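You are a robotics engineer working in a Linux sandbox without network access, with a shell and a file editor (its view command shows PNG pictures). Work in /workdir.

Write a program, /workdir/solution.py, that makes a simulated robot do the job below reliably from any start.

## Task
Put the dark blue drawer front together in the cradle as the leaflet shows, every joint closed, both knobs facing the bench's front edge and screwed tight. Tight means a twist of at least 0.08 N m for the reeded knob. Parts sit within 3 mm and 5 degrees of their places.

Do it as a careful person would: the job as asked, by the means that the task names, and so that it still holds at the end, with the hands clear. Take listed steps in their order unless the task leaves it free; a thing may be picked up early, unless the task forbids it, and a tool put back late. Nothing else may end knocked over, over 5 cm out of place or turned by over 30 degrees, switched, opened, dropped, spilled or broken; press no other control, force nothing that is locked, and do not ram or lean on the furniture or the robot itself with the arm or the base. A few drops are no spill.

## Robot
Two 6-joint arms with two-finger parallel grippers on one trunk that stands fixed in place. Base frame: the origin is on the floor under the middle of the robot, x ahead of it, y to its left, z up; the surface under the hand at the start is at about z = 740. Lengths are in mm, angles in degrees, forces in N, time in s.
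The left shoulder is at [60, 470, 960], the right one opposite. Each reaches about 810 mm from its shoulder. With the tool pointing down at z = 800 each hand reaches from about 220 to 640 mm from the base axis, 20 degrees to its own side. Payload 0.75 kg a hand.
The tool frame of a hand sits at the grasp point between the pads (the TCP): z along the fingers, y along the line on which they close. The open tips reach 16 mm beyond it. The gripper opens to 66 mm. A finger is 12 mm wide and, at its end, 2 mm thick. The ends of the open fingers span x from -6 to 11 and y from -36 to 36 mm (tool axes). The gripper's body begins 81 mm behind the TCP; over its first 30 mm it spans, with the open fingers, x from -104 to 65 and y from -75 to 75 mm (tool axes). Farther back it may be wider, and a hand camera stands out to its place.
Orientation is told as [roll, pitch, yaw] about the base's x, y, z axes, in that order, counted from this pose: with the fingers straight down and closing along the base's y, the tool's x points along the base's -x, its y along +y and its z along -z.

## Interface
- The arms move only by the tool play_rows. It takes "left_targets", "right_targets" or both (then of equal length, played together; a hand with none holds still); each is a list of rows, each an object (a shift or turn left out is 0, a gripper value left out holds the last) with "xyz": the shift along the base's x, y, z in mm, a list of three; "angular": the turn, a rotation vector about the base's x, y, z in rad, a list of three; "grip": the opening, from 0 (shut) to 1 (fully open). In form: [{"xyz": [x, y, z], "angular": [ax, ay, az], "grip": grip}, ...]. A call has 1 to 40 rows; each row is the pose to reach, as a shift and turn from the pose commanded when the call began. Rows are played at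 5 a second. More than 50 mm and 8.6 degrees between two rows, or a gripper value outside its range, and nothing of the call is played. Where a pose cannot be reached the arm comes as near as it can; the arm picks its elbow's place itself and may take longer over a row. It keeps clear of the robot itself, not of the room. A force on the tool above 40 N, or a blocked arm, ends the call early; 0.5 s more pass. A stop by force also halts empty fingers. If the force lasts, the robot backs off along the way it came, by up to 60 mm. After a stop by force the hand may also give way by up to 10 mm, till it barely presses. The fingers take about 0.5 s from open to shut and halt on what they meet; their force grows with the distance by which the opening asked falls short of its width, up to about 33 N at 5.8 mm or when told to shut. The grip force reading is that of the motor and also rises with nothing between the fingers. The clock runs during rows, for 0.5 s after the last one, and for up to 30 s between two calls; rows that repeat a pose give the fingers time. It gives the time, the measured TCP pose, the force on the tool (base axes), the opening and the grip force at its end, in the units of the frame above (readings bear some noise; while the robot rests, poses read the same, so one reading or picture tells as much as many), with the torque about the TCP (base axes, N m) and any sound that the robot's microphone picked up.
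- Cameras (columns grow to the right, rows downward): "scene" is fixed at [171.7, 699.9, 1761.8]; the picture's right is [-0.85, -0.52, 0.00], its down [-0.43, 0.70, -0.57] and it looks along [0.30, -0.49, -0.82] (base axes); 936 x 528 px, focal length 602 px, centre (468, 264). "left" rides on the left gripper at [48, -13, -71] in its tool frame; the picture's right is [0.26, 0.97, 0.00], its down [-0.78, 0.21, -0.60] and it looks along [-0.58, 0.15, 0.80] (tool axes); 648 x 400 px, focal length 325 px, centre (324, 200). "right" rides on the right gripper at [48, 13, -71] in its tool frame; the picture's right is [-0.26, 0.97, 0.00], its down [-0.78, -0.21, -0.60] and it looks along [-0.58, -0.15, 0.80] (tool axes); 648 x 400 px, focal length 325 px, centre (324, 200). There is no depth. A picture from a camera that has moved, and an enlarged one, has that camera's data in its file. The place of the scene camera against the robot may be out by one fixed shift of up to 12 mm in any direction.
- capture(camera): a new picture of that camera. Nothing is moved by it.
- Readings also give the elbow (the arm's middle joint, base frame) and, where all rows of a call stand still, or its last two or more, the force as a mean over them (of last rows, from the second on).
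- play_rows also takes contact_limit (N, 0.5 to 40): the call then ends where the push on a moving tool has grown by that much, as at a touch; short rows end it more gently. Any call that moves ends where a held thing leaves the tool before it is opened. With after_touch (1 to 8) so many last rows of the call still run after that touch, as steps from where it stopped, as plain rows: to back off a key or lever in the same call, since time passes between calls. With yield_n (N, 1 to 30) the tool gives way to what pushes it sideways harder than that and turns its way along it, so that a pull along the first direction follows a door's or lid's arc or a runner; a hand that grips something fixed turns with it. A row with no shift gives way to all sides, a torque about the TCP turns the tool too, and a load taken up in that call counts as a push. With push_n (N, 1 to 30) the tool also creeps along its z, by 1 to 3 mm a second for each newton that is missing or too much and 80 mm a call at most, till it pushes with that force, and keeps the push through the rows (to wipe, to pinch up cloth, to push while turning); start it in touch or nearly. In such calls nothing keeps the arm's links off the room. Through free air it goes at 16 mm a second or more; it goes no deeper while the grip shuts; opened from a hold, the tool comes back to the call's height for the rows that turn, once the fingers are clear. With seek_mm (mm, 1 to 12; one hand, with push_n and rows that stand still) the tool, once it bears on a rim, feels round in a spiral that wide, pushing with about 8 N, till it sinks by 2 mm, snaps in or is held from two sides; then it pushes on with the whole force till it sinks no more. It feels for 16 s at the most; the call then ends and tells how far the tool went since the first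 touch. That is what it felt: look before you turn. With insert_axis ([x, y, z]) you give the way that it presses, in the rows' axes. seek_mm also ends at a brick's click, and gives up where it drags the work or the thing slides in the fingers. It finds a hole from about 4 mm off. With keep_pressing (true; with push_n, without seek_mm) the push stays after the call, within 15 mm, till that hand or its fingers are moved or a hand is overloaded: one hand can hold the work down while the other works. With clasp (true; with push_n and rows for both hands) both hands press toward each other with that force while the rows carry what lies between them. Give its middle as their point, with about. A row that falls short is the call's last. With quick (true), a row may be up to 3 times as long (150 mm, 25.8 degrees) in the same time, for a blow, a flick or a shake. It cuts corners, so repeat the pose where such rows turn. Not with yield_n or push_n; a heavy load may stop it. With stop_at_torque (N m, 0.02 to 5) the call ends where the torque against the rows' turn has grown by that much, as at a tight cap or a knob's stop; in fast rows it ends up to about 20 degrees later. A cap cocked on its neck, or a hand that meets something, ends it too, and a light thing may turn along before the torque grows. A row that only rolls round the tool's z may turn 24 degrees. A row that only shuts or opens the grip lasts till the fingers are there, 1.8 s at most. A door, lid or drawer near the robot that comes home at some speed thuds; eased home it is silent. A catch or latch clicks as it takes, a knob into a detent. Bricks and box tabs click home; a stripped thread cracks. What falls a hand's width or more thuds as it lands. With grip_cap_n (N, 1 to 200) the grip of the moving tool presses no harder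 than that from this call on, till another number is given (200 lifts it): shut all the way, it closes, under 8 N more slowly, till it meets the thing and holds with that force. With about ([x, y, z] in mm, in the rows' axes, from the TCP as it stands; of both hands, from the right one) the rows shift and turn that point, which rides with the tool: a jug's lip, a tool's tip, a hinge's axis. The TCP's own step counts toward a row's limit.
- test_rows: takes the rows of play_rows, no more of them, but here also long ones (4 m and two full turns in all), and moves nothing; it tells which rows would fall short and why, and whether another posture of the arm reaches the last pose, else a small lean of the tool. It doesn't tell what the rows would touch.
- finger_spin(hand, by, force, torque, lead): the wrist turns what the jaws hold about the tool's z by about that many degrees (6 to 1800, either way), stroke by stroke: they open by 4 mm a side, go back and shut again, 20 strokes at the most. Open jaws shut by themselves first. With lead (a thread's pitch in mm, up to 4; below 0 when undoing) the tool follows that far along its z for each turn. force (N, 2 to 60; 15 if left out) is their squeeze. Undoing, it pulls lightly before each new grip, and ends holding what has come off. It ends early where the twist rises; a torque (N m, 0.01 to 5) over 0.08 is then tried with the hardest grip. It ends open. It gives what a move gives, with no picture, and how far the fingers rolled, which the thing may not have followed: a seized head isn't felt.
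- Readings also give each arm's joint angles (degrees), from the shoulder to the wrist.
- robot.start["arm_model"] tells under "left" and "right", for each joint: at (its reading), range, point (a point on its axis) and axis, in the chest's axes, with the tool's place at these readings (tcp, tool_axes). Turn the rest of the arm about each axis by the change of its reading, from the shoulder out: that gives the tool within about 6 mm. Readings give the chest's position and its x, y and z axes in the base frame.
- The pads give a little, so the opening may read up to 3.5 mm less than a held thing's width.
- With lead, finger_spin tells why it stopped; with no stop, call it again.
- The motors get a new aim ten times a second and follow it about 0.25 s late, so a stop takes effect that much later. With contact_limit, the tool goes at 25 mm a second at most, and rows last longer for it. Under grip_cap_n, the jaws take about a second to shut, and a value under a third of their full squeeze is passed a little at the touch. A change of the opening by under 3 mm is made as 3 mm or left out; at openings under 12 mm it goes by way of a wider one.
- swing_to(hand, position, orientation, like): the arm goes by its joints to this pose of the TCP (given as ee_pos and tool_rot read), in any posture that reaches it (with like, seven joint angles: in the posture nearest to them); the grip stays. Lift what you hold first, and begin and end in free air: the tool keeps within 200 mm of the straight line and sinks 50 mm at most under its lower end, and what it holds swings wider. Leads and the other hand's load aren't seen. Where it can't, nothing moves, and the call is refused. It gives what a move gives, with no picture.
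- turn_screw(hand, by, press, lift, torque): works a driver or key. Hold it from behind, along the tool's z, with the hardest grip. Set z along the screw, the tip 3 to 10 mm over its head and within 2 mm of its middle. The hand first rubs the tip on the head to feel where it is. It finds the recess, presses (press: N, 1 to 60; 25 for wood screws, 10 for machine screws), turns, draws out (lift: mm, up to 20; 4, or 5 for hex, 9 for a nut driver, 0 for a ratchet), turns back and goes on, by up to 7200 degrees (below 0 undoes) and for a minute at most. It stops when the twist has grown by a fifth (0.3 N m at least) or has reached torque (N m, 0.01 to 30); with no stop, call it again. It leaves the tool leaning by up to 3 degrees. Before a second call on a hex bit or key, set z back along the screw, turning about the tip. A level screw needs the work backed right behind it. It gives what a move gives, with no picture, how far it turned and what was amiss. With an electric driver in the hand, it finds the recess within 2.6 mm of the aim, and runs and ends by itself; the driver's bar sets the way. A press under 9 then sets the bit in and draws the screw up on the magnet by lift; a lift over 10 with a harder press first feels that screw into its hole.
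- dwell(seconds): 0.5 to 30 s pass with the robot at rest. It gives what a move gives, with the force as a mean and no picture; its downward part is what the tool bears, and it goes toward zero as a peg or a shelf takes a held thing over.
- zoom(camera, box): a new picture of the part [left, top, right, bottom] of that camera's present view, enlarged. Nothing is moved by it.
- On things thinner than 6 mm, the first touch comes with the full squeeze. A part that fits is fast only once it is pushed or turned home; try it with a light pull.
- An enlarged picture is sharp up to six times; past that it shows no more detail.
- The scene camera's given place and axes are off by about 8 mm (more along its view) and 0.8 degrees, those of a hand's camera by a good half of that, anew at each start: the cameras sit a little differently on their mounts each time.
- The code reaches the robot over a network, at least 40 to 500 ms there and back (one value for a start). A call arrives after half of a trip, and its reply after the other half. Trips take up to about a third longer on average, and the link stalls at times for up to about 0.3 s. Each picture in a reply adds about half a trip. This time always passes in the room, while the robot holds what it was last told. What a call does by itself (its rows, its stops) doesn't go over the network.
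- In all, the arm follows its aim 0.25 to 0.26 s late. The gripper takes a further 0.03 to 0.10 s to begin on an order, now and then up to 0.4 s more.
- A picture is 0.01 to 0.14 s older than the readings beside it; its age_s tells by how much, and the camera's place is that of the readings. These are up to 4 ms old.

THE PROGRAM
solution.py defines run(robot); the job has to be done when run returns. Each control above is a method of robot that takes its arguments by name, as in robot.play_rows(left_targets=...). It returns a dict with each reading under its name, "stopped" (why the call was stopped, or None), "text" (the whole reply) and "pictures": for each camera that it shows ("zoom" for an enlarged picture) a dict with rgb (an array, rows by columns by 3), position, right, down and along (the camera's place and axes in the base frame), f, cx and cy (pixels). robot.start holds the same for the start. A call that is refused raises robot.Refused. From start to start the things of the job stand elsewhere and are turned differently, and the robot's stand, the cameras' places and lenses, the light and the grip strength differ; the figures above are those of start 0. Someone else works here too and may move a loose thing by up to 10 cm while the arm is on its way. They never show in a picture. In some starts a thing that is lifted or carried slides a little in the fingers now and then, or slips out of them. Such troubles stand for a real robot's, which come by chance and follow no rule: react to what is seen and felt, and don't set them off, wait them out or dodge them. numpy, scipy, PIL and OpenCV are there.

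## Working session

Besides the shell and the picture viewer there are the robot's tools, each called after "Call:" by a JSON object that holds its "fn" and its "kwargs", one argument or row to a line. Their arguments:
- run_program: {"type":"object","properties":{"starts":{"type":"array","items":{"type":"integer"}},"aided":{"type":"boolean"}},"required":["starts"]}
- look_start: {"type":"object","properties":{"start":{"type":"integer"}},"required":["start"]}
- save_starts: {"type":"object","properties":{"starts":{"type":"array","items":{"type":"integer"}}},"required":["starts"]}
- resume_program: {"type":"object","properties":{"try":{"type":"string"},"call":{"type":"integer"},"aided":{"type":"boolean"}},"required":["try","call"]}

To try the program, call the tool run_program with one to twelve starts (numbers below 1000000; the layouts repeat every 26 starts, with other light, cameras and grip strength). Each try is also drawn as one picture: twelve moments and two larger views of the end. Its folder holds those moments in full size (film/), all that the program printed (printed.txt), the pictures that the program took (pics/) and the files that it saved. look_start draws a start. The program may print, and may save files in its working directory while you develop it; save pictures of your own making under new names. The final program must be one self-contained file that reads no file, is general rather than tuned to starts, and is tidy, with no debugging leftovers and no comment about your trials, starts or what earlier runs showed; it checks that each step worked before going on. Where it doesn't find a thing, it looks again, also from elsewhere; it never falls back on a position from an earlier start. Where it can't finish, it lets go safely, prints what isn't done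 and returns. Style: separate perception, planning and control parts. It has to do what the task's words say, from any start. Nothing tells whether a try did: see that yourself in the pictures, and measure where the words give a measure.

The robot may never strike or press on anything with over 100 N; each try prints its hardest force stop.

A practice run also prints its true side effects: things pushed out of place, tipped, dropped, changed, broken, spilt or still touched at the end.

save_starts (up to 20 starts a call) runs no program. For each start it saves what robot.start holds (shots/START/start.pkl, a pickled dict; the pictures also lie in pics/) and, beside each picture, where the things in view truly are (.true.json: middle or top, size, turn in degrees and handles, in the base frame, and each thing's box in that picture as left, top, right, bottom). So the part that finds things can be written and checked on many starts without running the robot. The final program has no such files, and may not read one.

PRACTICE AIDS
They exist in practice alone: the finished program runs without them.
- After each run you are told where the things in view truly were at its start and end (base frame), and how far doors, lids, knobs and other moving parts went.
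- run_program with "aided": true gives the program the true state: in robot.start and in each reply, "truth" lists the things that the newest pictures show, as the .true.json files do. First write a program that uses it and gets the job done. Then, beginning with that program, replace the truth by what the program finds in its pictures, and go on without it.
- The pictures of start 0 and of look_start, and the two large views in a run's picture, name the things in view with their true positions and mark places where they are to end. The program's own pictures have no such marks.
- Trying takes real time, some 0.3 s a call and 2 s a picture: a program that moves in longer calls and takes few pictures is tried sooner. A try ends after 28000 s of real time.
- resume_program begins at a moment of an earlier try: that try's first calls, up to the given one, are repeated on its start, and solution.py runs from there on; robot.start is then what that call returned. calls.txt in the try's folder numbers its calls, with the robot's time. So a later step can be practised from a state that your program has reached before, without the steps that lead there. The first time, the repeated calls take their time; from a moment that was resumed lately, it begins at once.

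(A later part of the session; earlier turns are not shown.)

View /tmp/a.png

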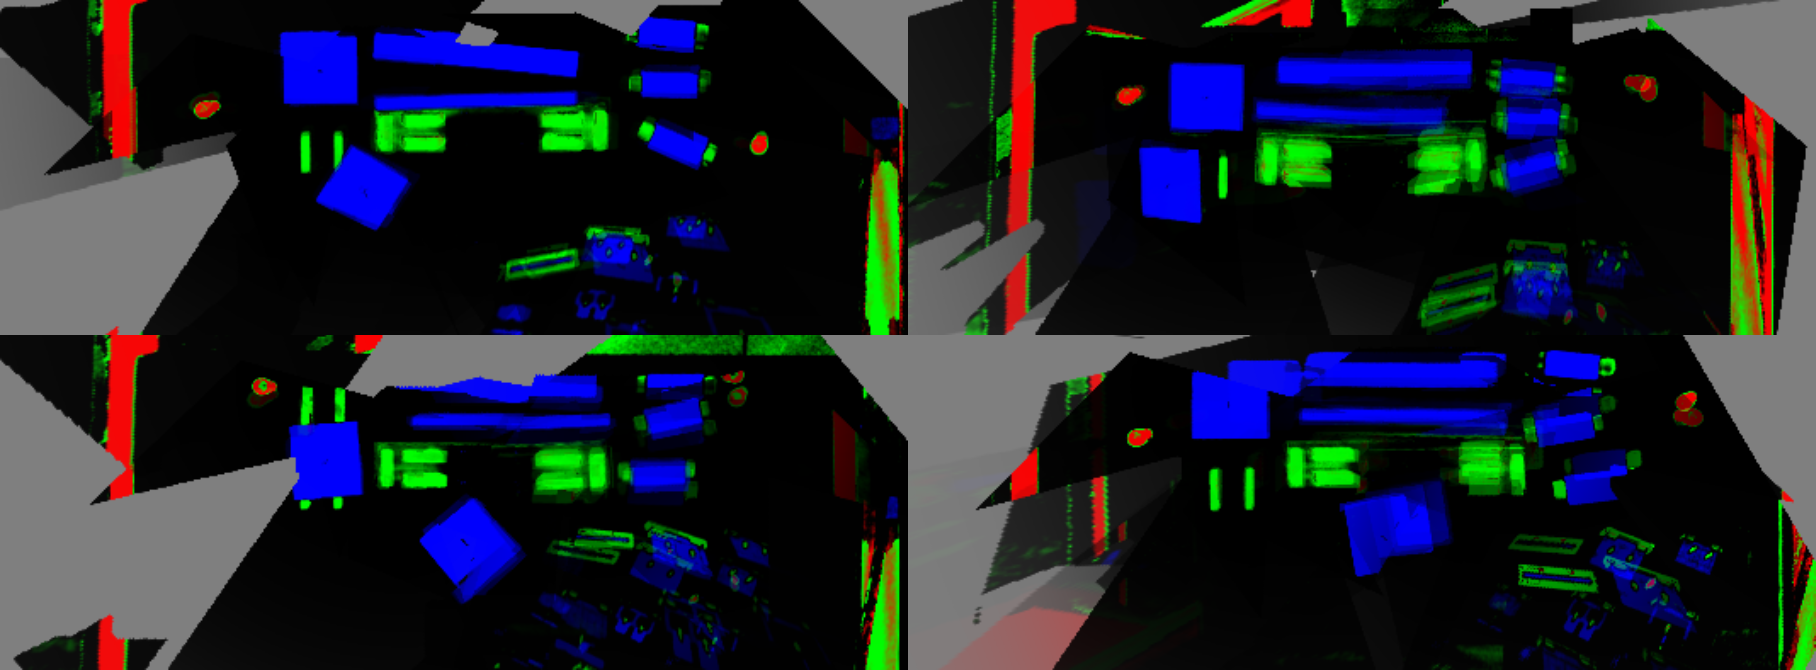

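```bash
cd /workdir && ls -la dev exp && wc -l dev/*.py && cat dev/a_geom.py dev/b_parts.py
```

```text
dev:
total 88
drwxr-xr-x 2 agent agent  4096 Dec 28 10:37 .
drwxr-xr-x 8 agent agent  4096 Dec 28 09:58 ..
-rw-r--r-- 1 agent agent  9225 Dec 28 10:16 a_geom.py
-rw-r--r-- 1 agent agent  6567 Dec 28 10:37 b_parts.py
-rw-r--r-- 1 agent agent  4207 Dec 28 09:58 base0.py
-rw-r--r-- 1 agent agent  9879 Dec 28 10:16 c_edges.py
-rw-r--r-- 1 agent agent 11691 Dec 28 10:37 d_belief.py
-rw-r--r-- 1 agent agent  6984 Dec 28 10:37 e_search.py
-rw-r--r-- 1 agent agent 10175 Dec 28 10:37 f_scene.py
-rw-r--r-- 1 agent agent  6023 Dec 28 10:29 h_drive.py

exp:
total 96
drwxr-xr-x 2 agent agent 4096 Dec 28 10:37 .
drwxr-xr-x 8 agent agent 4096 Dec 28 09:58 ..
-rw-r--r-- 1 agent agent 1470 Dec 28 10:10 an1.py
-rw-r--r-- 1 agent agent  988 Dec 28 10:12 common.py
-rw-r--r-- 1 agent agent 2092 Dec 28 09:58 e1.py
-rw-r--r-- 1 agent agent 2657 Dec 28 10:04 e2.py
-rw-r--r-- 1 agent agent 1082 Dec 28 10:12 e3.py
-rw-r--r-- 1 agent agent 4330 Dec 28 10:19 finger.pkl
-rw-r--r-- 1 agent agent 4190 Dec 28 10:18 fitfinger.py
-rw-r--r-- 1 agent agent 3264 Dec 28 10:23 fitshape.py
-rw-r--r-- 1 agent agent 4258 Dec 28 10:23 hid.py
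-rw-r--r-- 1 agent agent 2679 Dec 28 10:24 hid2.py
-rw-r--r-- 1 agent agent 1521 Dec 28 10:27 hull.py
-rw-r--r-- 1 agent agent  963 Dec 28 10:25 kp.py
-rw-r--r-- 1 agent agent  633 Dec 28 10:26 kp2.py
-rw-r--r-- 1 agent agent 1273 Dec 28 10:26 kp3.py
-rw-r--r-- 1 agent agent 1942 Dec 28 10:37 off.py
-rw-r--r-- 1 agent agent 1914 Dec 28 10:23 shapefit.py
-rw-r--r-- 1 agent agent 1522 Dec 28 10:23 shapes0.py
-rw-r--r-- 1 agent agent  804 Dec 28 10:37 t1.py
-rw-r--r-- 1 agent agent 1888 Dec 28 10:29 x1.py
  250 dev/a_geom.py
  128 dev/b_parts.py
   83 dev/base0.py
  168 dev/c_edges.py
  270 dev/d_belief.py
  127 dev/e_search.py
  211 dev/f_scene.py
  128 dev/h_drive.py
 1365 total
"""Puts a frame-and-panel drawer front together in its cradle and screws both knobs on.

The file has five parts: geometry, the models of things and robot, perception, planning and
control. Lengths are in mm and angles in radians; a pose is a 4 x 4 matrix.
"""
import os

os.environ.setdefault("OPENBLAS_NUM_THREADS", "1")

import itertools

import cv2
import numpy as np
from scipy.spatial import ConvexHull

cv2.setNumThreads(1)

# ======================================================================================
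# Geometry
# ======================================================================================

DEG = np.pi / 180
EX, EY, EZ = np.eye(3)


def unit(v):
    v = np.asarray(v, float)
    return v / np.linalg.norm(v, axis=-1, keepdims=True)


def cross(a, b):
    a, b = np.asarray(a), np.asarray(b)
    i, j = [1, 2, 0], [2, 0, 1]
    return a[..., i] * b[..., j] - a[..., j] * b[..., i]


def rot_x(a):
    c, s = np.cos(a), np.sin(a)
    return np.array([[1, 0, 0], [0, c, -s], [0, s, c]])


def rot_y(a):
    c, s = np.cos(a), np.sin(a)
    return np.array([[c, 0, s], [0, 1, 0], [-s, 0, c]])


def rot_z(a):
    c, s = np.cos(a), np.sin(a)
    return np.array([[c, -s, 0], [s, c, 0], [0, 0, 1]])


def rotation(vector):
    return cv2.Rodrigues(np.array(vector, float))[0]


def rotation_vector(R):
    if np.trace(R) < -0.9:
        return cv2.Rodrigues(np.array(R))[0].ravel()
    v = np.array([R[2, 1] - R[1, 2], R[0, 2] - R[2, 0], R[1, 0] - R[0, 1]]) / 2
    sine = np.linalg.norm(v)
    return v if sine < 1e-9 else v * np.arctan2(sine, (np.trace(R) - 1) / 2) / sine


def pose(R=None, p=(0, 0, 0)):
    T = np.eye(4)
    if R is not None:
        T[:3, :3] = R
    T[:3, 3] = p
    return T


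def inverse(T):
    return pose(T[:3, :3].T, -T[:3, :3].T @ T[:3, 3])


def apply(T, points):
    return np.asarray(points) @ T[:3, :3].T + T[:3, 3]


def shifted(T, by):
    """The pose T, shifted along the axes that it is given in."""
    return pose(T[:3, :3], T[:3, 3] + by)


def axes_from(z, y):
    """The rotation with this z axis whose y axis is nearest to y."""
    z = unit(z)
    x = unit(cross(y, z))
    return np.array([x, cross(z, x), z]).T


def gap(A, B):
    """The distance and the angle between two poses."""
    cosine = (np.trace(A[:3, :3].T @ B[:3, :3]) - 1) / 2
    return np.linalg.norm(A[:3, 3] - B[:3, 3]), np.arccos(np.clip(cosine, -1, 1))


def blend(A, B, t):
    turn = rotation(t * rotation_vector(B[:3, :3] @ A[:3, :3].T))
    return pose(turn @ A[:3, :3], A[:3, 3] + t * (B[:3, 3] - A[:3, 3]))


def twists(T):
    """Columns: the twists (turn, shift of the origin) of turning about and shifting along T's axes."""
    R, p = T[:3, :3], T[:3, 3]
    J = np.zeros((6, 6))
    J[:3, :3] = J[3:, 3:] = R
    J[3:, :3] = cross(p, R.T).T
    return J


class Solid:
    """A convex body: the hull of some points, with the material that it shows."""

    def __init__(self, points, material, creases=()):
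        self.points, self.material = np.asarray(points, float), material
        hull = ConvexHull(self.points)
        _, first, face = np.unique(np.round(hull.equations, 5) + 0.0, axis=0, return_index=True,
                                   return_inverse=True)
        face = face.ravel()
        self.planes = hull.equations[first]
        self.edges = np.array([(*np.delete(corners, k), face[t], face[other])
                               for t, corners in enumerate(hull.simplices)
                               for k, other in enumerate(hull.neighbors[t]) if face[t] < face[other]])
        self.creases = creases
        self.centre = (self.points.min(0) + self.points.max(0)) / 2
        self.radius = np.linalg.norm(self.points - self.centre, axis=1).max()


def box(size, centre=(0, 0, 0), material=None, bevel=0.0):
    """A box with bevelled edges; its creases run along the middles of the bevels."""
    half, centre = np.array(size) / 2, np.array(centre, float)
    signs = np.array(list(itertools.product((-1, 1), repeat=3)))
    if not bevel:
        return Solid(signs * half + centre, material)
    points = np.vstack([signs * (half - bevel * (1 - axis)) for axis in np.eye(3)]) + centre
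    creases = []
    for (a, b, c), s, t in itertools.product(((EX, EY, EZ), (EY, EZ, EX), (EZ, EX, EY)), (-1, 1), (-1, 1)):
        middle = centre + (s * b + t * c) * (half - bevel / 2)
        reach = a * (half - bevel)
        creases.append((middle - reach, middle + reach, s * b, t * c))
    return Solid(points, material, creases)


def turned(profile, material, sides=24):
    """A body of revolution about z from (radius, height) pairs."""
    a = np.arange(sides) * 2 * np.pi / sides
    return Solid(np.vstack([np.c_[r * np.cos(a), r * np.sin(a), np.full(sides, z)] for r, z in profile]),
                 material)


class Shape:
    """Solids that move together. The first `sharp` of them are exact enough to be measured by."""

    def __init__(self, solids, sharp=None):
        self.solids = solids
        self.points = np.vstack([s.points for s in solids])
        rows = []
        for k, s in enumerate(solids[:sharp]):
            for i, j, a, b in s.edges:
                rows.append(np.r_[s.points[i], s.points[j], s.planes[a, :3], s.planes[b, :3], k, 0])
            rows += [np.r_[np.concatenate(crease), k, 1] for crease in s.creases]
        rows = np.array(rows).reshape(-1, 14)
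        self.starts, self.ends, self.normal_a, self.normal_b = np.split(rows[:, :12], 4, axis=1)
        self.owner, self.is_crease = rows[:, 12].astype(int), rows[:, 13] > 0


# ======================================================================================
# Models: the robot
# ======================================================================================

SIDE = {"left": -1, "right": 1}
UPPER_ARM, ELBOW_OFFSET, FOREARM, HAND_LENGTH = 305.85, 11.23 * DEG, 300.0, 199.7
JOINT_LOW = np.array([-175, -104, 2, -175, -105, -175]) * DEG
JOINT_HIGH = np.array([175, 70, 178, 175, 126, 175]) * DEG
TOOL_DOWN = np.diag([-1.0, 1.0, -1.0])
FULL_OPENING = 66.0


def other(hand):
    return "left" if hand == "right" else "right"


def shoulder(hand):
    return np.array([60.0, -470.0 * SIDE[hand], 960.0])


class Posture:
    """An arm at the joint angles q: its elbow, wrist, tool pose and joint axes."""

    def __init__(self, hand, q):
        s = SIDE[hand]
        heading = rot_z(s * q[0])
        upper = heading @ rot_y(q[1] + ELBOW_OFFSET)
        fore = heading @ rot_y(q[1] + q[2])
        rolled = fore @ rot_z(s * q[3])
        tool = rolled @ rot_y(q[4]) @ rot_z(s * q[5])
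        self.hand, self.q, self.shoulder = hand, q, shoulder(hand)
        self.elbow = self.shoulder + UPPER_ARM * upper[:, 2]
        self.wrist = self.elbow + FOREARM * fore[:, 2]
        self.tool = pose(tool, self.wrist + HAND_LENGTH * tool[:, 2])
        self.upper_frame, self.fore_frame = pose(upper, self.shoulder), pose(rolled, self.elbow)
        self.axes = np.array([s * EZ, heading[:, 1], heading[:, 1], s * fore[:, 2], rolled[:, 1], s * tool[:, 2]])
        self.pivots = np.array([self.shoulder, self.shoulder, self.elbow, self.wrist, self.wrist, self.wrist])

    def twists(self):
        return np.hstack([self.axes, cross(self.pivots, self.axes)]).T

    def weight_torques(self, load=0.0, load_at=(0, 0, 0)):
        """What the arm's weight and a load (kg, at a point in tool axes) ask of each joint, in N m."""
        masses = ((0.8, (self.shoulder + self.elbow) / 2, 2),
                  (0.75, 0.45 * self.elbow + 0.55 * self.wrist, 3),
                  (0.75, apply(self.tool, (-8, 0, -120)), 6),
                  (load, apply(self.tool, load_at), 6))
        torques = np.zeros(6)
        for mass, centre, joints in masses:
            torques[:joints] -= 9.81e-3 * mass * cross(self.axes, centre - self.pivots)[:joints, 2]
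        return torques


def joint_angles(hand, tool):
    """The joint angles for a tool pose, elbow up and wrist unflipped; None if it is too far."""
    s = SIDE[hand]
    w = tool[:3, 3] - HAND_LENGTH * tool[:3, 2] - shoulder(hand)
    d = np.sqrt(w @ w)
    if not 60 < d < UPPER_ARM + FOREARM - 0.01:
        return None
    heading = np.arctan2(w[1], w[0])
    lift = (np.arctan2(np.hypot(w[0], w[1]), w[2]) - ELBOW_OFFSET
            - np.arccos((UPPER_ARM ** 2 + d * d - FOREARM ** 2) / (2 * UPPER_ARM * d)))
    bend = np.arccos((d * d - UPPER_ARM ** 2 - FOREARM ** 2) / (2 * UPPER_ARM * FOREARM)) + ELBOW_OFFSET
    M = (rot_z(heading) @ rot_y(lift + bend)).T @ tool[:3, :3]
    return np.array([s * heading, lift, bend, s * np.arctan2(M[1, 2], M[0, 2]),
                     np.arccos(min(1.0, max(-1.0, M[2, 2]))), s * np.arctan2(M[2, 1], -M[2, 0])])


def tool_reading(reply, hand):
    roll, pitch, yaw = np.array(reply[hand + "_tool_rot"]) * DEG
    return pose(rot_z(yaw) @ rot_y(pitch) @ rot_x(roll) @ TOOL_DOWN, reply[hand + "_ee_pos"])


def camera_reading(picture):
    return pose(axes_from(picture["along"], picture["down"]), picture["position"])


def nominal_mount(hand):
    """Where the hand's camera should sit in tool axes."""
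    s = SIDE[hand]
    return pose(axes_from((-0.5761, -0.1529 * s, 0.803), (-0.7761, -0.206 * s, -0.596)), (47.8, 13.0 * s, -71.0))


# ======================================================================================
# Models: what things look like
# ======================================================================================

PAINT, WOOD, PLY, BENCH, BRASS, STEEL, ROBOT, GREEN, UNKNOWN = range(9)


def contrast_table():
    """Weights of the change in brightness, warmth and green on passing from one material to another."""
    table = np.zeros((9, 9, 3))
    pairs = {(PAINT, BENCH): (0.9, 0.4, 0), (PAINT, PLY): (0.8, 0.5, 0), (PAINT, WOOD): (0.6, 0.7, 0),
             (PAINT, BRASS): (0.1, 1.2, 0), (PAINT, STEEL): (1.0, 0.3, 0), (PAINT, GREEN): (0.6, 0.4, 1.5),
             (WOOD, BENCH): (0, -2.0, 0), (WOOD, PLY): (0.4, -1.8, 0), (PLY, BENCH): (0, -3.0, 0),
             (BRASS, BENCH): (0.4, -1.2, 0), (BRASS, PLY): (0.6, -1.2, 0), (STEEL, PLY): (0.8, 1.2, 0),
             (ROBOT, BENCH): (1.0, 0, 0), (ROBOT, PLY): (1.0, 0.2, 0), (ROBOT, WOOD): (0.8, 0.5, 0),
             (ROBOT, BRASS): (0.2, 1.0, 0), (ROBOT, UNKNOWN): (1.0, 0, 0),
             (GREEN, BENCH): (0.5, 0.3, -1.8)}
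    for (a, b), weights in pairs.items():
        table[a, b], table[b, a] = weights, -np.array(weights)
    return table


CONTRAST = contrast_table()


# ======================================================================================
# Models: the parts. Their axes are those of the finished front: x to its back, y to the left, z up.
# ======================================================================================

BENCH_Z, BENCH_FRONT = 740.0, 270.0
PLATE, RAIL_HEIGHT, UPRIGHT_HEIGHT, TENON = 12.0, 45.0, 100.0, 20.0
STILE_Y, PANEL_Y, STUD, KNOB_HEIGHT = 157.5, 78.75, 12.0, 29.0
HALF_TURN_X, HALF_TURN_Y, HALF_TURN_Z = (pose(np.diag(2 * axis - 1)) for axis in np.eye(3))


class Kind:
    """A kind of thing: its shape, its mass in kg and the turns that leave it the same."""

    def __init__(self, name, solids, mass=0.0, symmetries=(), sharp=None):
        self.name, self.shape, self.mass = name, Shape(solids, sharp), mass
        self.symmetries = [np.eye(4), *symmetries]
        self.blocks = [(s.centre, np.ptp(s.points, axis=0) / 2) for s in solids]
        self.probes = np.vstack([outline(*block) for block in self.blocks])


def outline(centre, half, spacing=20):
    """Points along the edges of a box."""
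    ticks = [np.linspace(-h, h, int(2 * h / spacing) + 2) for h in half]
    grid = np.array(list(itertools.product(*ticks)))
    return centre + grid[(np.abs(grid) >= half - 1e-9).sum(1) >= 2]


def upright(name, low, high, symmetries):
    """A stile or muntin whose tenons reach from y = low to high. A stile's groove is on its +y side."""
    tenons = [box((7.8, high - low, TENON + 4), (0, (low + high) / 2, s * 58), WOOD, 1.2) for s in (-1, 1)]
    return Kind(name, [box((20, 45, UPRIGHT_HEIGHT), material=PAINT, bevel=1.2)] + tenons, 0.055, symmetries)


def along_x(solid):
    """A solid made round z, laid so that its top points to the front."""
    return Solid(solid.points @ rot_y(-np.pi / 2).T, solid.material)


def cradle_solids():
    solids = [box((80, 410, PLATE), (0, 0, PLATE / 2), PLY, 1.8)]
    for s in (-1, 1):
        solids.append(box((60.5, 19.6, 26), (0, s * 190.4, 21), WOOD, 1.8))
        solids += [box((20, 70, 26), (t * 20.5, s * 125, 21), WOOD, 1.8) for t in (-1, 1)]
    return solids


RAIL = Kind("rail", [box((20, 360, RAIL_HEIGHT), material=PAINT, bevel=1.2)], 0.17, [HALF_TURN_Z])
STILE = upright("stile", -15.5, 12.5, [HALF_TURN_Y])
MUNTIN = upright("muntin", -12.5, 12.5, [HALF_TURN_X, HALF_TURN_Y, HALF_TURN_Z])
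PANEL = Kind("panel", [box((8, 130, 118), material=PAINT, bevel=1.1),
                       along_x(turned([(2.5, 4), (2.5, 4 + STUD)], STEEL, 12))], 0.075, [HALF_TURN_X], sharp=1)
KNOB = Kind("knob", [along_x(turned(profile, BRASS)) for profile in
                     ([(9, 16), (15, 20), (15, 25), (9, 28), (3, 29)], [(10, 0), (10, 3), (6, 5)], [(6, 5), (6, 16)])],
            0.04)
CRADLE = Kind("cradle", cradle_solids())
BENCH_TOP = Shape([box((700, 1900, 30), (BENCH_FRONT + 365, 0, BENCH_Z - 15), BENCH),
                   box((15, 1900, 30), (BENCH_FRONT + 7.5, 0, BENCH_Z - 15), GREEN)], 0)


# ======================================================================================
# Models: the robot's body
# ======================================================================================


def finger_shape(side):
    """A finger in tool axes, shut. Only its blade is exact."""
    def section(back, thickness):
        return [(x, side * y, 16 - back) for x in (-1.5 - 0.35 * back, 8.5 + 0.211 * back)
                for y in (0.095 * back, thickness)]

    blade = section(0, 1.26) + section(44.1, 19.43) + section(64, 25.36)
    bulge = [(16.8 + 10.65 * np.cos(a), side * y, -50.1 + 10.65 * np.sin(a))
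             for a in np.arange(-90, 60, 20) * DEG for y in (6.3 - np.sin(a), 25.1)]
    bulge += [(x, side * y, -35.7) for x in (0, 19) for y in (4.9, 22.1)] + [(0, side * 25.1, -60.8)]
    return Shape([Solid(blade, ROBOT), Solid(bulge, ROBOT), box((40, 35, 28), (0, side * 24.5, -67), ROBOT)], 1)


def finger_probes(side):
    """Points on the outline of a finger."""
    return np.array([(x, side * y, 16 - back) for back in (0, 8, 18, 30, 44, 58, 70)
                     for x in (-1.5 - 0.37 * back, 3.5, 8.5 + (0.22 if back < 50 else 0.3) * back)
                     for y in (0.095 * back, min(2 + 0.41 * back, 30))])


def hand_spheres(hand):
    """Rows of centre (tool axes) and radius that cover a hand behind its fingers."""
    y = 13 * SIDE[hand]
    return np.array([(0, k * 27, -88, 24) for k in range(-2, 3)]
                    + [(0, 0, z, 42) for z in (-125, -160, -200)]
                    + [(-84, 0, -110, 29), (-52, 0, -120, 24), (54, y, -79, 15), (34, y, -88, 11)], float)


FINGERS = {side: finger_shape(side) for side in (-1, 1)}
FINGER_PROBES = {side: finger_probes(side) for side in (-1, 1)}
HAND_SPHERES = {hand: hand_spheres(hand) for hand in SIDE}
HAND_BODY = Shape([box((46, 156, 30), (0, 0, -93), ROBOT), box((76, 96, 140), (0, 0, -165), ROBOT),
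                   box((84, 52, 62), (-72, 0, -113), ROBOT), box((46, 50, 18), (44, 0, -89), ROBOT)], 0)
FOREARM_BODY = Shape([box((90, 104, 400), (0, 0, 130), ROBOT)], 0)
UPPER_ARM_BODY = Shape([box((110, 100, 400), (-30, 0, 140), ROBOT)], 0)
PLATFORM = (np.array([-80, 0, 415.0]), np.array([255, 700, 415.0]))
ROBOT_BASE = Shape([box(2 * PLATFORM[1], PLATFORM[0], ROBOT)]
                   + [box((170, 170, 180), shoulder(hand) - 50 * EZ, ROBOT) for hand in SIDE], 0)
```

```bash
cd /workdir && cat dev/c_edges.py dev/d_belief.py
```

```text
# ======================================================================================
# Perception: pictures, and the edges that a model should show in them
# ======================================================================================


class Picture:
    """A picture as two channels, brightness and warmth (red less blue), in units of the bench's brightness."""

    def __init__(self, raw, balance=None):
        rgb = raw["rgb"].astype(np.float32)
        sparse = rgb[::4, ::4].reshape(-1, 3)
        level = sparse.mean(1)
        if balance is None:
            light = sparse[(level >= np.percentile(level, 75)) & (sparse.max(1) < 252)]
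            balance = np.median(light / light.mean(1, keepdims=True), axis=0) if len(light) else np.ones(3)
        self.balance = balance
        mix = np.array([[1 / 3, 1 / 3, 1 / 3], [1, 0, -1], [-0.5, 1, -0.5]]) / balance
        mix /= max(np.percentile(level, 90), 110)
        self.channels = cv2.GaussianBlur(cv2.transform(rgb, mix.astype(np.float32)), (0, 0), 0.7)
        self.f, self.centre = raw["f"], np.array([raw["cx"], raw["cy"]]) - 0.5
        self.size = np.array(rgb.shape[1::-1])

    def pixels(self, camera, points):
        """Where points appear for a camera pose, and their depths."""
        local = (np.asarray(points) - camera[:3, 3]) @ camera[:3, :3]
        return self.f * local[..., :2] / np.maximum(local[..., 2:], 1e-3) + self.centre, local[..., 2]

    def rays(self, camera, pixels):
        """The lines of sight through pixels, scaled to a depth of 1."""
        flat = (pixels - self.centre) / self.f
        return np.concatenate([flat, np.ones_like(flat[..., :1])], axis=-1) @ camera[:3, :3].T

    def shows(self, pixels, margin=0):
        return np.all((pixels >= margin) & (pixels <= self.size - 1 - margin), axis=-1)

    def read(self, pixels):
        return cv2.remap(self.channels, pixels.astype(np.float32), None, cv2.INTER_LINEAR,
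                         borderMode=cv2.BORDER_REPLICATE)


def first_hits(eye, rays, placed):
    """For rays from the eye: the depth, body number, solid number and material of what each meets first."""
    depth = np.full(len(rays), np.inf)
    body, part, material = np.full((3, len(rays)), -1)
    directions = unit(rays)
    for b, (T, shape) in enumerate(placed):
        origin = (eye - T[:3, 3]) @ T[:3, :3]
        local = None
        for k, solid in enumerate(shape.solids):
            to_centre = T[:3, :3] @ (solid.centre - origin)
            beyond = to_centre @ to_centre - solid.radius ** 2
            near = np.flatnonzero(directions @ to_centre > (np.sqrt(beyond) if beyond > 0 else -np.inf))
            if not len(near):
                continue
            if local is None:
                local = rays @ T[:3, :3]
            slope = solid.planes[:, :3] @ local[near].T
            slope[slope == 0] = 1e-12
            t = -(solid.planes[:, :3] @ origin + solid.planes[:, 3])[:, None] / slope
            enter = np.where(slope < 0, t, -np.inf).max(0)
            hit = (enter < np.where(slope > 0, t, np.inf).min(0)) & (enter > 0) & (enter < depth[near])
            near = near[hit]
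            depth[near], body[near], part[near], material[near] = enter[hit], b, k, solid.material
    return depth, body, part, material


class Edges:
    """Points on the visible edges of some bodies in one picture, and what the picture shows across them."""

    CANDIDATES = 3

    def __init__(self, picture, camera, placed, wanted, spacing):
        self.picture = picture
        rows = np.vstack([np.zeros((0, 12))] + [self._sample(camera, *placed[b], b, spacing) for b in wanted])
        self.local, points, tangents = rows[:, 0:3], rows[:, 3:6], rows[:, 6:9]
        self.body, solid, crease = rows[:, 9].astype(int), rows[:, 10].astype(int), rows[:, 11] > 0
        self.pixels, self.depth = picture.pixels(camera, points)
        along = unit(picture.pixels(camera, points + 0.1 * tangents)[0] - self.pixels)
        self.normal = np.c_[along[:, 1], -along[:, 0]]
        keep = self._classify(camera, placed, points, solid, crease)
        for name in ("local", "body", "pixels", "depth", "normal", "weights", "blur", "firm"):
            setattr(self, name, getattr(self, name)[keep])

    def _sample(self, camera, T, shape, number, spacing):
        """Rows of local point, point, tangent, body, solid and crease flag, evenly spaced in the picture."""
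        picture = self.picture
        relative = inverse(camera) @ T
        sight = unit(inverse(relative)[:3, 3] - (shape.starts + shape.ends) / 2)
        a, b = (sight * shape.normal_a).sum(1), (sight * shape.normal_b).sum(1)
        chosen = np.flatnonzero(np.where(shape.is_crease, np.minimum(a, b) > 0.2, a * b < 0))
        flip = np.sign((cross(shape.normal_a + shape.normal_b, shape.ends - shape.starts) * -sight).sum(1))[chosen]
        start, end = shape.starts[chosen], shape.ends[chosen]
        p, q = apply(relative, start), apply(relative, end)
        low, high = -picture.centre / picture.f, (picture.size - 1 - picture.centre) / picture.f
        walls = np.array([[1, 0, -low[0]], [0, 1, -low[1]], [-1, 0, high[0]], [0, -1, high[1]]])
        dp, dq = p @ walls.T, q @ walls.T
        crossing = dp / np.where(dp == dq, 1e-12, dp - dq)
        t0, t1 = np.where(dp < 0, crossing, 0).max(1), np.where(dq < 0, crossing, 1).min(1)
        inside = (t0 < t1) & ~((dp < 0) & (dq < 0)).any(1)
        p, q = p + t0[:, None] * (q - p), p + t1[:, None] * (q - p)
        zp, zq = np.maximum(p[:, 2], 1e-3), np.maximum(q[:, 2], 1e-3)
        length = picture.f * np.linalg.norm(p[:, :2] / zp[:, None] - q[:, :2] / zq[:, None], axis=1)
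        count = np.where(inside, length / spacing + (chosen * 0.618) % 1, 0).astype(int)
        edge = np.repeat(np.arange(len(count)), count)
        s = (np.arange(len(edge)) - np.repeat(np.cumsum(count) - count, count) + 0.5) / count[edge]
        s = s * zp[edge] / (s * zp[edge] + (1 - s) * zq[edge])
        span = (end - start)[edge]
        local = start[edge] + (t0[edge] + s * (t1 - t0)[edge])[:, None] * span
        tangents = unit(span) @ T[:3, :3].T * np.where(flip[edge] < 0, -1, 1)[:, None]
        return np.c_[local, apply(T, local), tangents, np.full(len(edge), number),
                     shape.owner[chosen][edge], shape.is_crease[chosen][edge]]

    def _classify(self, camera, placed, points, solid, crease):
        """Finds what lies on both sides of each point, and from that the change of colour to expect."""
        n = len(points)
        side = np.vstack([self.pixels - 1.5 * self.normal, self.pixels + 3.0 * self.normal])
        depth, body, part, material = first_hits(camera[:3, 3], self.picture.rays(camera, side), placed)
        own = (body == np.tile(self.body, 2)) & (part == np.tile(solid, 2))
        inner, outer, behind = material[:n], material[n:], depth[n:] - self.depth
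        slack = 2 + 8 * self.depth / self.picture.f
        keep = own[:n] & self.picture.shows(self.pixels, 3) & np.where(crease, own[n:], behind > -slack)
        keep &= crease | (inner != outer) | (behind > 5)
        self.weights = CONTRAST[inner, outer]
        self.firm = self.weights.any(1)
        keep &= self.firm | np.isin(inner, (PAINT, WOOD))
        self.blur = np.where(crease, 0.5, np.where(self.firm, 0.08, 0.3))
        self.blur[(behind < slack) & ~crease] = 0.4
        return keep

    def strength(self, change):
        """How well changes of colour (one row of them for each point) agree with the expected ones."""
        expected = (change * self.weights[:, None]).sum(-1)
        return np.where(self.firm[:, None], expected, 1.2 * np.hypot(change[..., 0], change[..., 1]))

    def search(self, reach, spacing):
        """Finds the clearest few edges within reach (pixels) along each point's normal."""
        steps = np.arange(-reach - 2, reach + 3)
        line = self.pixels[:, None] + steps[:, None] * self.normal[:, None]
        along = (self.normal[:, ::-1] * (1, -1))[:, None] * min(spacing / 4, 2.0)
        profile = sum(self.picture.read(line + k * along) for k in (-1, 0, 1)) / 3
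        response = self.strength(profile[:, 2:] - profile[:, :-2])
        before, here, after = response[:, :-2], response[:, 1:-1], response[:, 2:]
        peak = (here >= before) & (here > after) & (here > 0.035) & self.picture.shows(line[:, 2:-2], 1)
        score = np.where(peak, here, 0)
        best = np.argsort(-score, axis=1)[:, :self.CANDIDATES]
        fraction = 0.5 * (after - before) / np.maximum(2 * here - before - after, 1e-6)
        self.offsets = np.take_along_axis(steps[2:-2] + np.clip(fraction, -0.5, 0.5), best, 1)
        score = np.take_along_axis(score, best, 1)
        self.scores = np.minimum(score / 0.12, 1) * score / np.maximum(score[:, :1], 1e-6)

    def linearise(self, camera, poses):
        """Each point's shift in the picture since it was sampled, and the twist rates of both its coordinates."""
        points = np.zeros_like(self.local)
        for b in np.unique(self.body):
            points[self.body == b] = apply(poses[b], self.local[self.body == b])
        pixels, depth = self.picture.pixels(camera, points)
        flat = (pixels - self.picture.centre) / self.picture.f
        rate = (camera[:3, :2].T - flat[:, :, None] * camera[:3, 2]) * (self.picture.f / depth)[:, None, None]
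        return pixels - self.pixels, np.concatenate([cross(points[:, None], rate), rate], axis=-1)

    def misfit(self, shift, tolerance):
        """The way from each point to its likeliest edge, in pixels, and how far that edge is trusted."""
        ways = self.offsets - (shift * self.normal).sum(1)[:, None]
        trust = self.scores / (1 + (ways / tolerance[:, None]) ** 2) ** 2
        best = trust.argmax(1)[:, None]
        return np.take_along_axis(ways, best, 1)[:, 0], np.take_along_axis(trust, best, 1)[:, 0]


# ======================================================================================
# Perception: the joint estimate of all poses and of the robot's own errors
# ======================================================================================


def as_root(sigma):
    """A root of a covariance, from standard deviations or as it is given."""
    return np.diag(sigma) if np.ndim(sigma) == 1 else sigma


def spread(turn, shift, axes=np.eye(3)):
    """A root of a pose's covariance, from its deviations (degrees and mm) about and along some axes."""
    root = np.zeros((6, 6))
    root[:3, :3], root[3:, 3:] = axes * np.multiply(turn, DEG), axes * shift
    return root


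class Belief:
    """Named values (poses or vectors) with one covariance. A pose varies by a turn and shift in its own axes."""

    def __init__(self):
        self.values, self.slots, self.cov = {}, {}, np.zeros((0, 0))

    def put(self, name, value, sigma):
        """Sets a value that owes nothing to the others."""
        self.drop(name)
        root = as_root(sigma)
        n, size = len(self.cov), len(root)
        self.values[name], self.slots[name] = value, slice(n, n + size)
        self.cov = np.pad(self.cov, (0, size))
        self.cov[n:, n:] = root @ root.T

    def drop(self, name):
        if name in self.slots:
            gone = self.slots.pop(name)
            size = gone.stop - gone.start
            del self.values[name]
            self.cov = np.delete(np.delete(self.cov, gone, 0), gone, 1)
            self.slots = {key: slice(s.start - size, s.stop - size) if s.start > gone.start else s
                          for key, s in self.slots.items()}

    def loosen(self, name, sigma):
        root = as_root(sigma)
        self.cov[self.slots[name], self.slots[name]] += root @ root.T

    def fade(self, name, keep, sigma):
        """Keeps only a share of what is known of a vector that is otherwise as uncertain as sigma."""
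        slot = self.slots[name]
        self.values[name] = keep * self.values[name]
        self.cov[slot, :] *= keep[:, None]
        self.cov[:, slot] *= keep
        self.loosen(name, sigma * np.sqrt(1 - keep ** 2))

    def varied(self, step):
        values = {}
        for name, value in self.values.items():
            part = step[self.slots[name]]
            values[name] = value + part if value.ndim == 1 else value @ pose(rotation(part[:3]), part[3:])
        return values

    def state(self):
        return dict(self.values), dict(self.slots), self.cov.copy()

    def restore(self, state):
        self.values, self.slots, self.cov = dict(state[0]), dict(state[1]), state[2].copy()

    def locate(self, frame, values=None, known=None):
        """A frame's pose, and its twist for a change of each of the belief's numbers."""
        known = {} if known is None else known
        if frame not in known:
            if frame is None:
                known[frame] = np.eye(4), np.zeros((6, len(self.cov)))
            else:
                values = values or self.values
                known[frame] = frame.place(values, self.slots, *self.locate(frame.parent, values, known))
        return known[frame]

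    def pose(self, frame):
        return self.locate(frame)[0]

    def relative(self, frame, against):
        """A frame's pose in another, and the rates of its turn about and shift along its own axes."""
        (T, J), (base, base_rates) = self.locate(frame), self.locate(against)
        return inverse(base) @ T, np.linalg.solve(twists(T), J - base_rates)

    def doubt(self, frame, against=None):
        """The covariance of a frame's pose in another."""
        rates = self.relative(frame, against)[1]
        return rates @ self.cov @ rates.T

    def observe(self, frame, against, measured, sigma):
        """Takes in a measurement of a frame's pose in another."""
        T, rates = self.relative(frame, against)
        error = inverse(T) @ measured
        gain = self.cov @ rates.T @ np.linalg.inv(rates @ self.cov @ rates.T + as_root(sigma) @ as_root(sigma).T)
        self.values = self.varied(gain @ np.r_[rotation_vector(error[:3, :3]), error[:3, 3]])
        self.cov = self.cov - gain @ rates @ self.cov
        self.cov = (self.cov + self.cov.T) / 2


class Frame:
    """A frame that stands in its parent (None: the base) at a pose of the belief."""

    def __init__(self, name, parent=None):
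        self.name, self.parent = name, parent

    def place(self, values, slots, T, J):
        T, J = T @ values[self.name], J.copy()
        J[:, slots[self.name]] += twists(T)
        return T, J


class Fixed:
    """A frame at a known pose in its parent."""

    def __init__(self, T, parent=None):
        self.T, self.parent = T, parent

    def place(self, values, slots, T, J):
        return T @ self.T, J


class ToolFrame:
    """The true tool frame of an arm at some joint readings.

    The arm's errors are offsets and give of the joints and a shift of the shoulder; `play` names
    the small errors of the joints that change with every move.
    """

    ERRORS = np.r_[np.array([0.9, 0.5, 0.5, 2.6, 0.8, 1.4]) * DEG, np.array([0.05, 0.12, 0.5, 0.4]) * DEG, 3, 3, 3]
    PLAY = np.array([0.06, 0.06, 0.08, 0.14, 0.08, 0.14]) * DEG
    parent = None

    def __init__(self, hand, play, q, torques):
        self.hand, self.play, self.q, self.torques = hand, play, q, torques

    def slack(self, values, torques):
        """How far the joints truly are from their readings."""
        errors = values[self.hand]
        return errors[:6] + np.r_[0, errors[6:10], 0] * torques + values[self.play]

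    def place(self, values, slots, T, J):
        posture = Posture(self.hand, self.q + self.slack(values, self.torques))
        rates, J = posture.twists(), J.copy()
        J[:, slots[self.hand]] = np.c_[rates, (rates * self.torques)[:, 1:5], np.eye(6)[:, 3:]]
        J[:, slots[self.play]] = rates
        return shifted(posture.tool, values[self.hand][10:]), J


class View:
    """A picture with its camera's frame and the (frame, shape) pairs of all that may show in it."""

    def __init__(self, picture, camera, bodies):
        self.picture, self.camera, self.bodies = picture, camera, bodies

    def with_bodies(self, bodies):
        return View(self.picture, self.camera, self.bodies + bodies)


class Fit:
    """Moves the belief till the edges of the wanted frames lie on the edges in the views."""

    INDEPENDENT_POINTS = 30

    def __init__(self, belief, views, wanted, spacing=9):
        self.belief, self.views, self.wanted, self.spacing = belief, views, wanted, spacing
        self.prior = np.linalg.inv(belief.cov)
        self.root = np.linalg.cholesky(belief.cov)
        self.step = np.zeros(len(belief.cov))
        self.information = self.prior
        self.counts = {frame: np.zeros(2) for frame in wanted}

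    def run(self, sweep=True):
        self._sample()
        if sweep and self._sweep():
            self._sample()
        for reach, tolerances in ((8, (4.0, 2.5, 1.5)), (4, (1.2, 0.8, 0.7))):
            if reach == 4:
                self._sample()
            for edges in self.edges:
                edges.search(reach, self.spacing)
            for tolerance in tolerances:
                self._descend(tolerance)
        return self

    def support(self, frame):
        """The share of a frame's expected strong edge points that were found in place, and their number."""
        found, expected = self.counts[frame]
        return found / max(expected, 1), expected

    def surprise(self):
        return np.sqrt(self.step @ self.prior @ self.step)

    def accept(self):
        self.belief.values = self.belief.varied(self.step)
        cov = np.linalg.inv(self.information)
        self.belief.cov = (cov + cov.T) / 2

    def _placed(self):
        values, known = self.belief.varied(self.step), {}
        return lambda frame: self.belief.locate(frame, values, known)

    def _sample(self):
        locate = self._placed()
        self.seen, self.edges = [], []
        for view in self.views:
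            wanted = [b for b, (frame, _) in enumerate(view.bodies) if frame in self.wanted]
            placed = [(locate(frame)[0], shape) for frame, shape in view.bodies]
            edges = Edges(view.picture, locate(view.camera)[0], placed, wanted, self.spacing)
            if len(edges.body):
                self.seen.append(view)
                self.edges.append(edges)

    def _linearise(self, view, edges, locate):
        numbers = np.unique(edges.body)
        camera, camera_rate = locate(view.camera)
        shift, rates = edges.linearise(camera, {b: locate(view.bodies[b][0])[0] for b in numbers})
        return shift, rates, {b: locate(view.bodies[b][0])[1] - camera_rate for b in numbers}

    def _sweep(self):
        """Tries a grid along the belief's three most telling doubts; True if that moved the estimate."""
        locate, movers = self._placed(), []
        for view, edges in zip(self.seen, self.edges):
            _, rates, relative = self._linearise(view, edges, locate)
            mover = np.zeros((len(rates), 2, len(self.step)))
            for b, J in relative.items():
                mover[edges.body == b] = rates[edges.body == b] @ (J @ self.root)
            movers.append(mover)
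        if not movers:
            return False
        across = np.vstack([np.einsum("nc,nck->nk", e.normal, m) for e, m in zip(self.edges, movers)])
        _, sizes, modes = np.linalg.svd(across, full_matrices=False)
        sizes = sizes[:3] / np.sqrt(len(across))
        if sizes[0] < 2:
            return False
        pitch = max(1.5, (np.prod(np.maximum(6 * sizes, 2)) / 2500) ** (1 / len(sizes)))
        ticks = [np.arange(-int(3 * s / pitch), int(3 * s / pitch) + 1) * pitch / max(s, 1e-6) for s in sizes]
        grid = np.array(list(itertools.product(*ticks)))
        grid = grid[(grid ** 2).sum(1) < 10]
        score, count = np.zeros(len(grid)), 0
        for edges, mover in zip(self.edges, movers):
            places = edges.pixels[:, None] + np.einsum("nck,gk->ngc", mover @ modes[:len(sizes)].T, grid)
            half = edges.normal[:, None] * (0.8 + pitch * 0.8)
            change = edges.picture.read(places + half) - edges.picture.read(places - half)
            score += np.clip(edges.strength(change), 0, np.where(edges.firm, 0.3, 0.1)[:, None]).sum(0)
            count += len(places)
        best = np.argmax(score / count - 0.002 * (grid ** 2).sum(1))
        self.step = self.step + self.root @ (grid[best] @ modes[:len(sizes)])
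        return True

    def _descend(self, tolerance):
        locate = self._placed()
        information, pull = self.prior.copy(), -self.prior @ self.step
        self.counts = {frame: np.zeros(2) for frame in self.wanted}
        for view, edges in zip(self.seen, self.edges):
            shift, rates, relative = self._linearise(view, edges, locate)
            rows = np.einsum("nc,nck->nk", edges.normal, rates)
            noise = np.hypot(0.4, edges.blur * edges.picture.f / edges.depth)
            ways, trust = edges.misfit(shift, np.hypot(tolerance, 2 * noise))
            weight = trust / noise ** 2
            for b, J in relative.items():
                own = edges.body == b
                weighted = rows[own].T * weight[own] * min(1, self.INDEPENDENT_POINTS / own.sum())
                information += J.T @ (weighted @ rows[own]) @ J
                pull += J.T @ (weighted @ ways[own])
                self.counts[view.bodies[b][0]] += (trust[own & edges.firm] > 0.2).sum(), (own & edges.firm).sum()
        self.information = information
        self.step = self.step + np.linalg.solve(information, pull)
```

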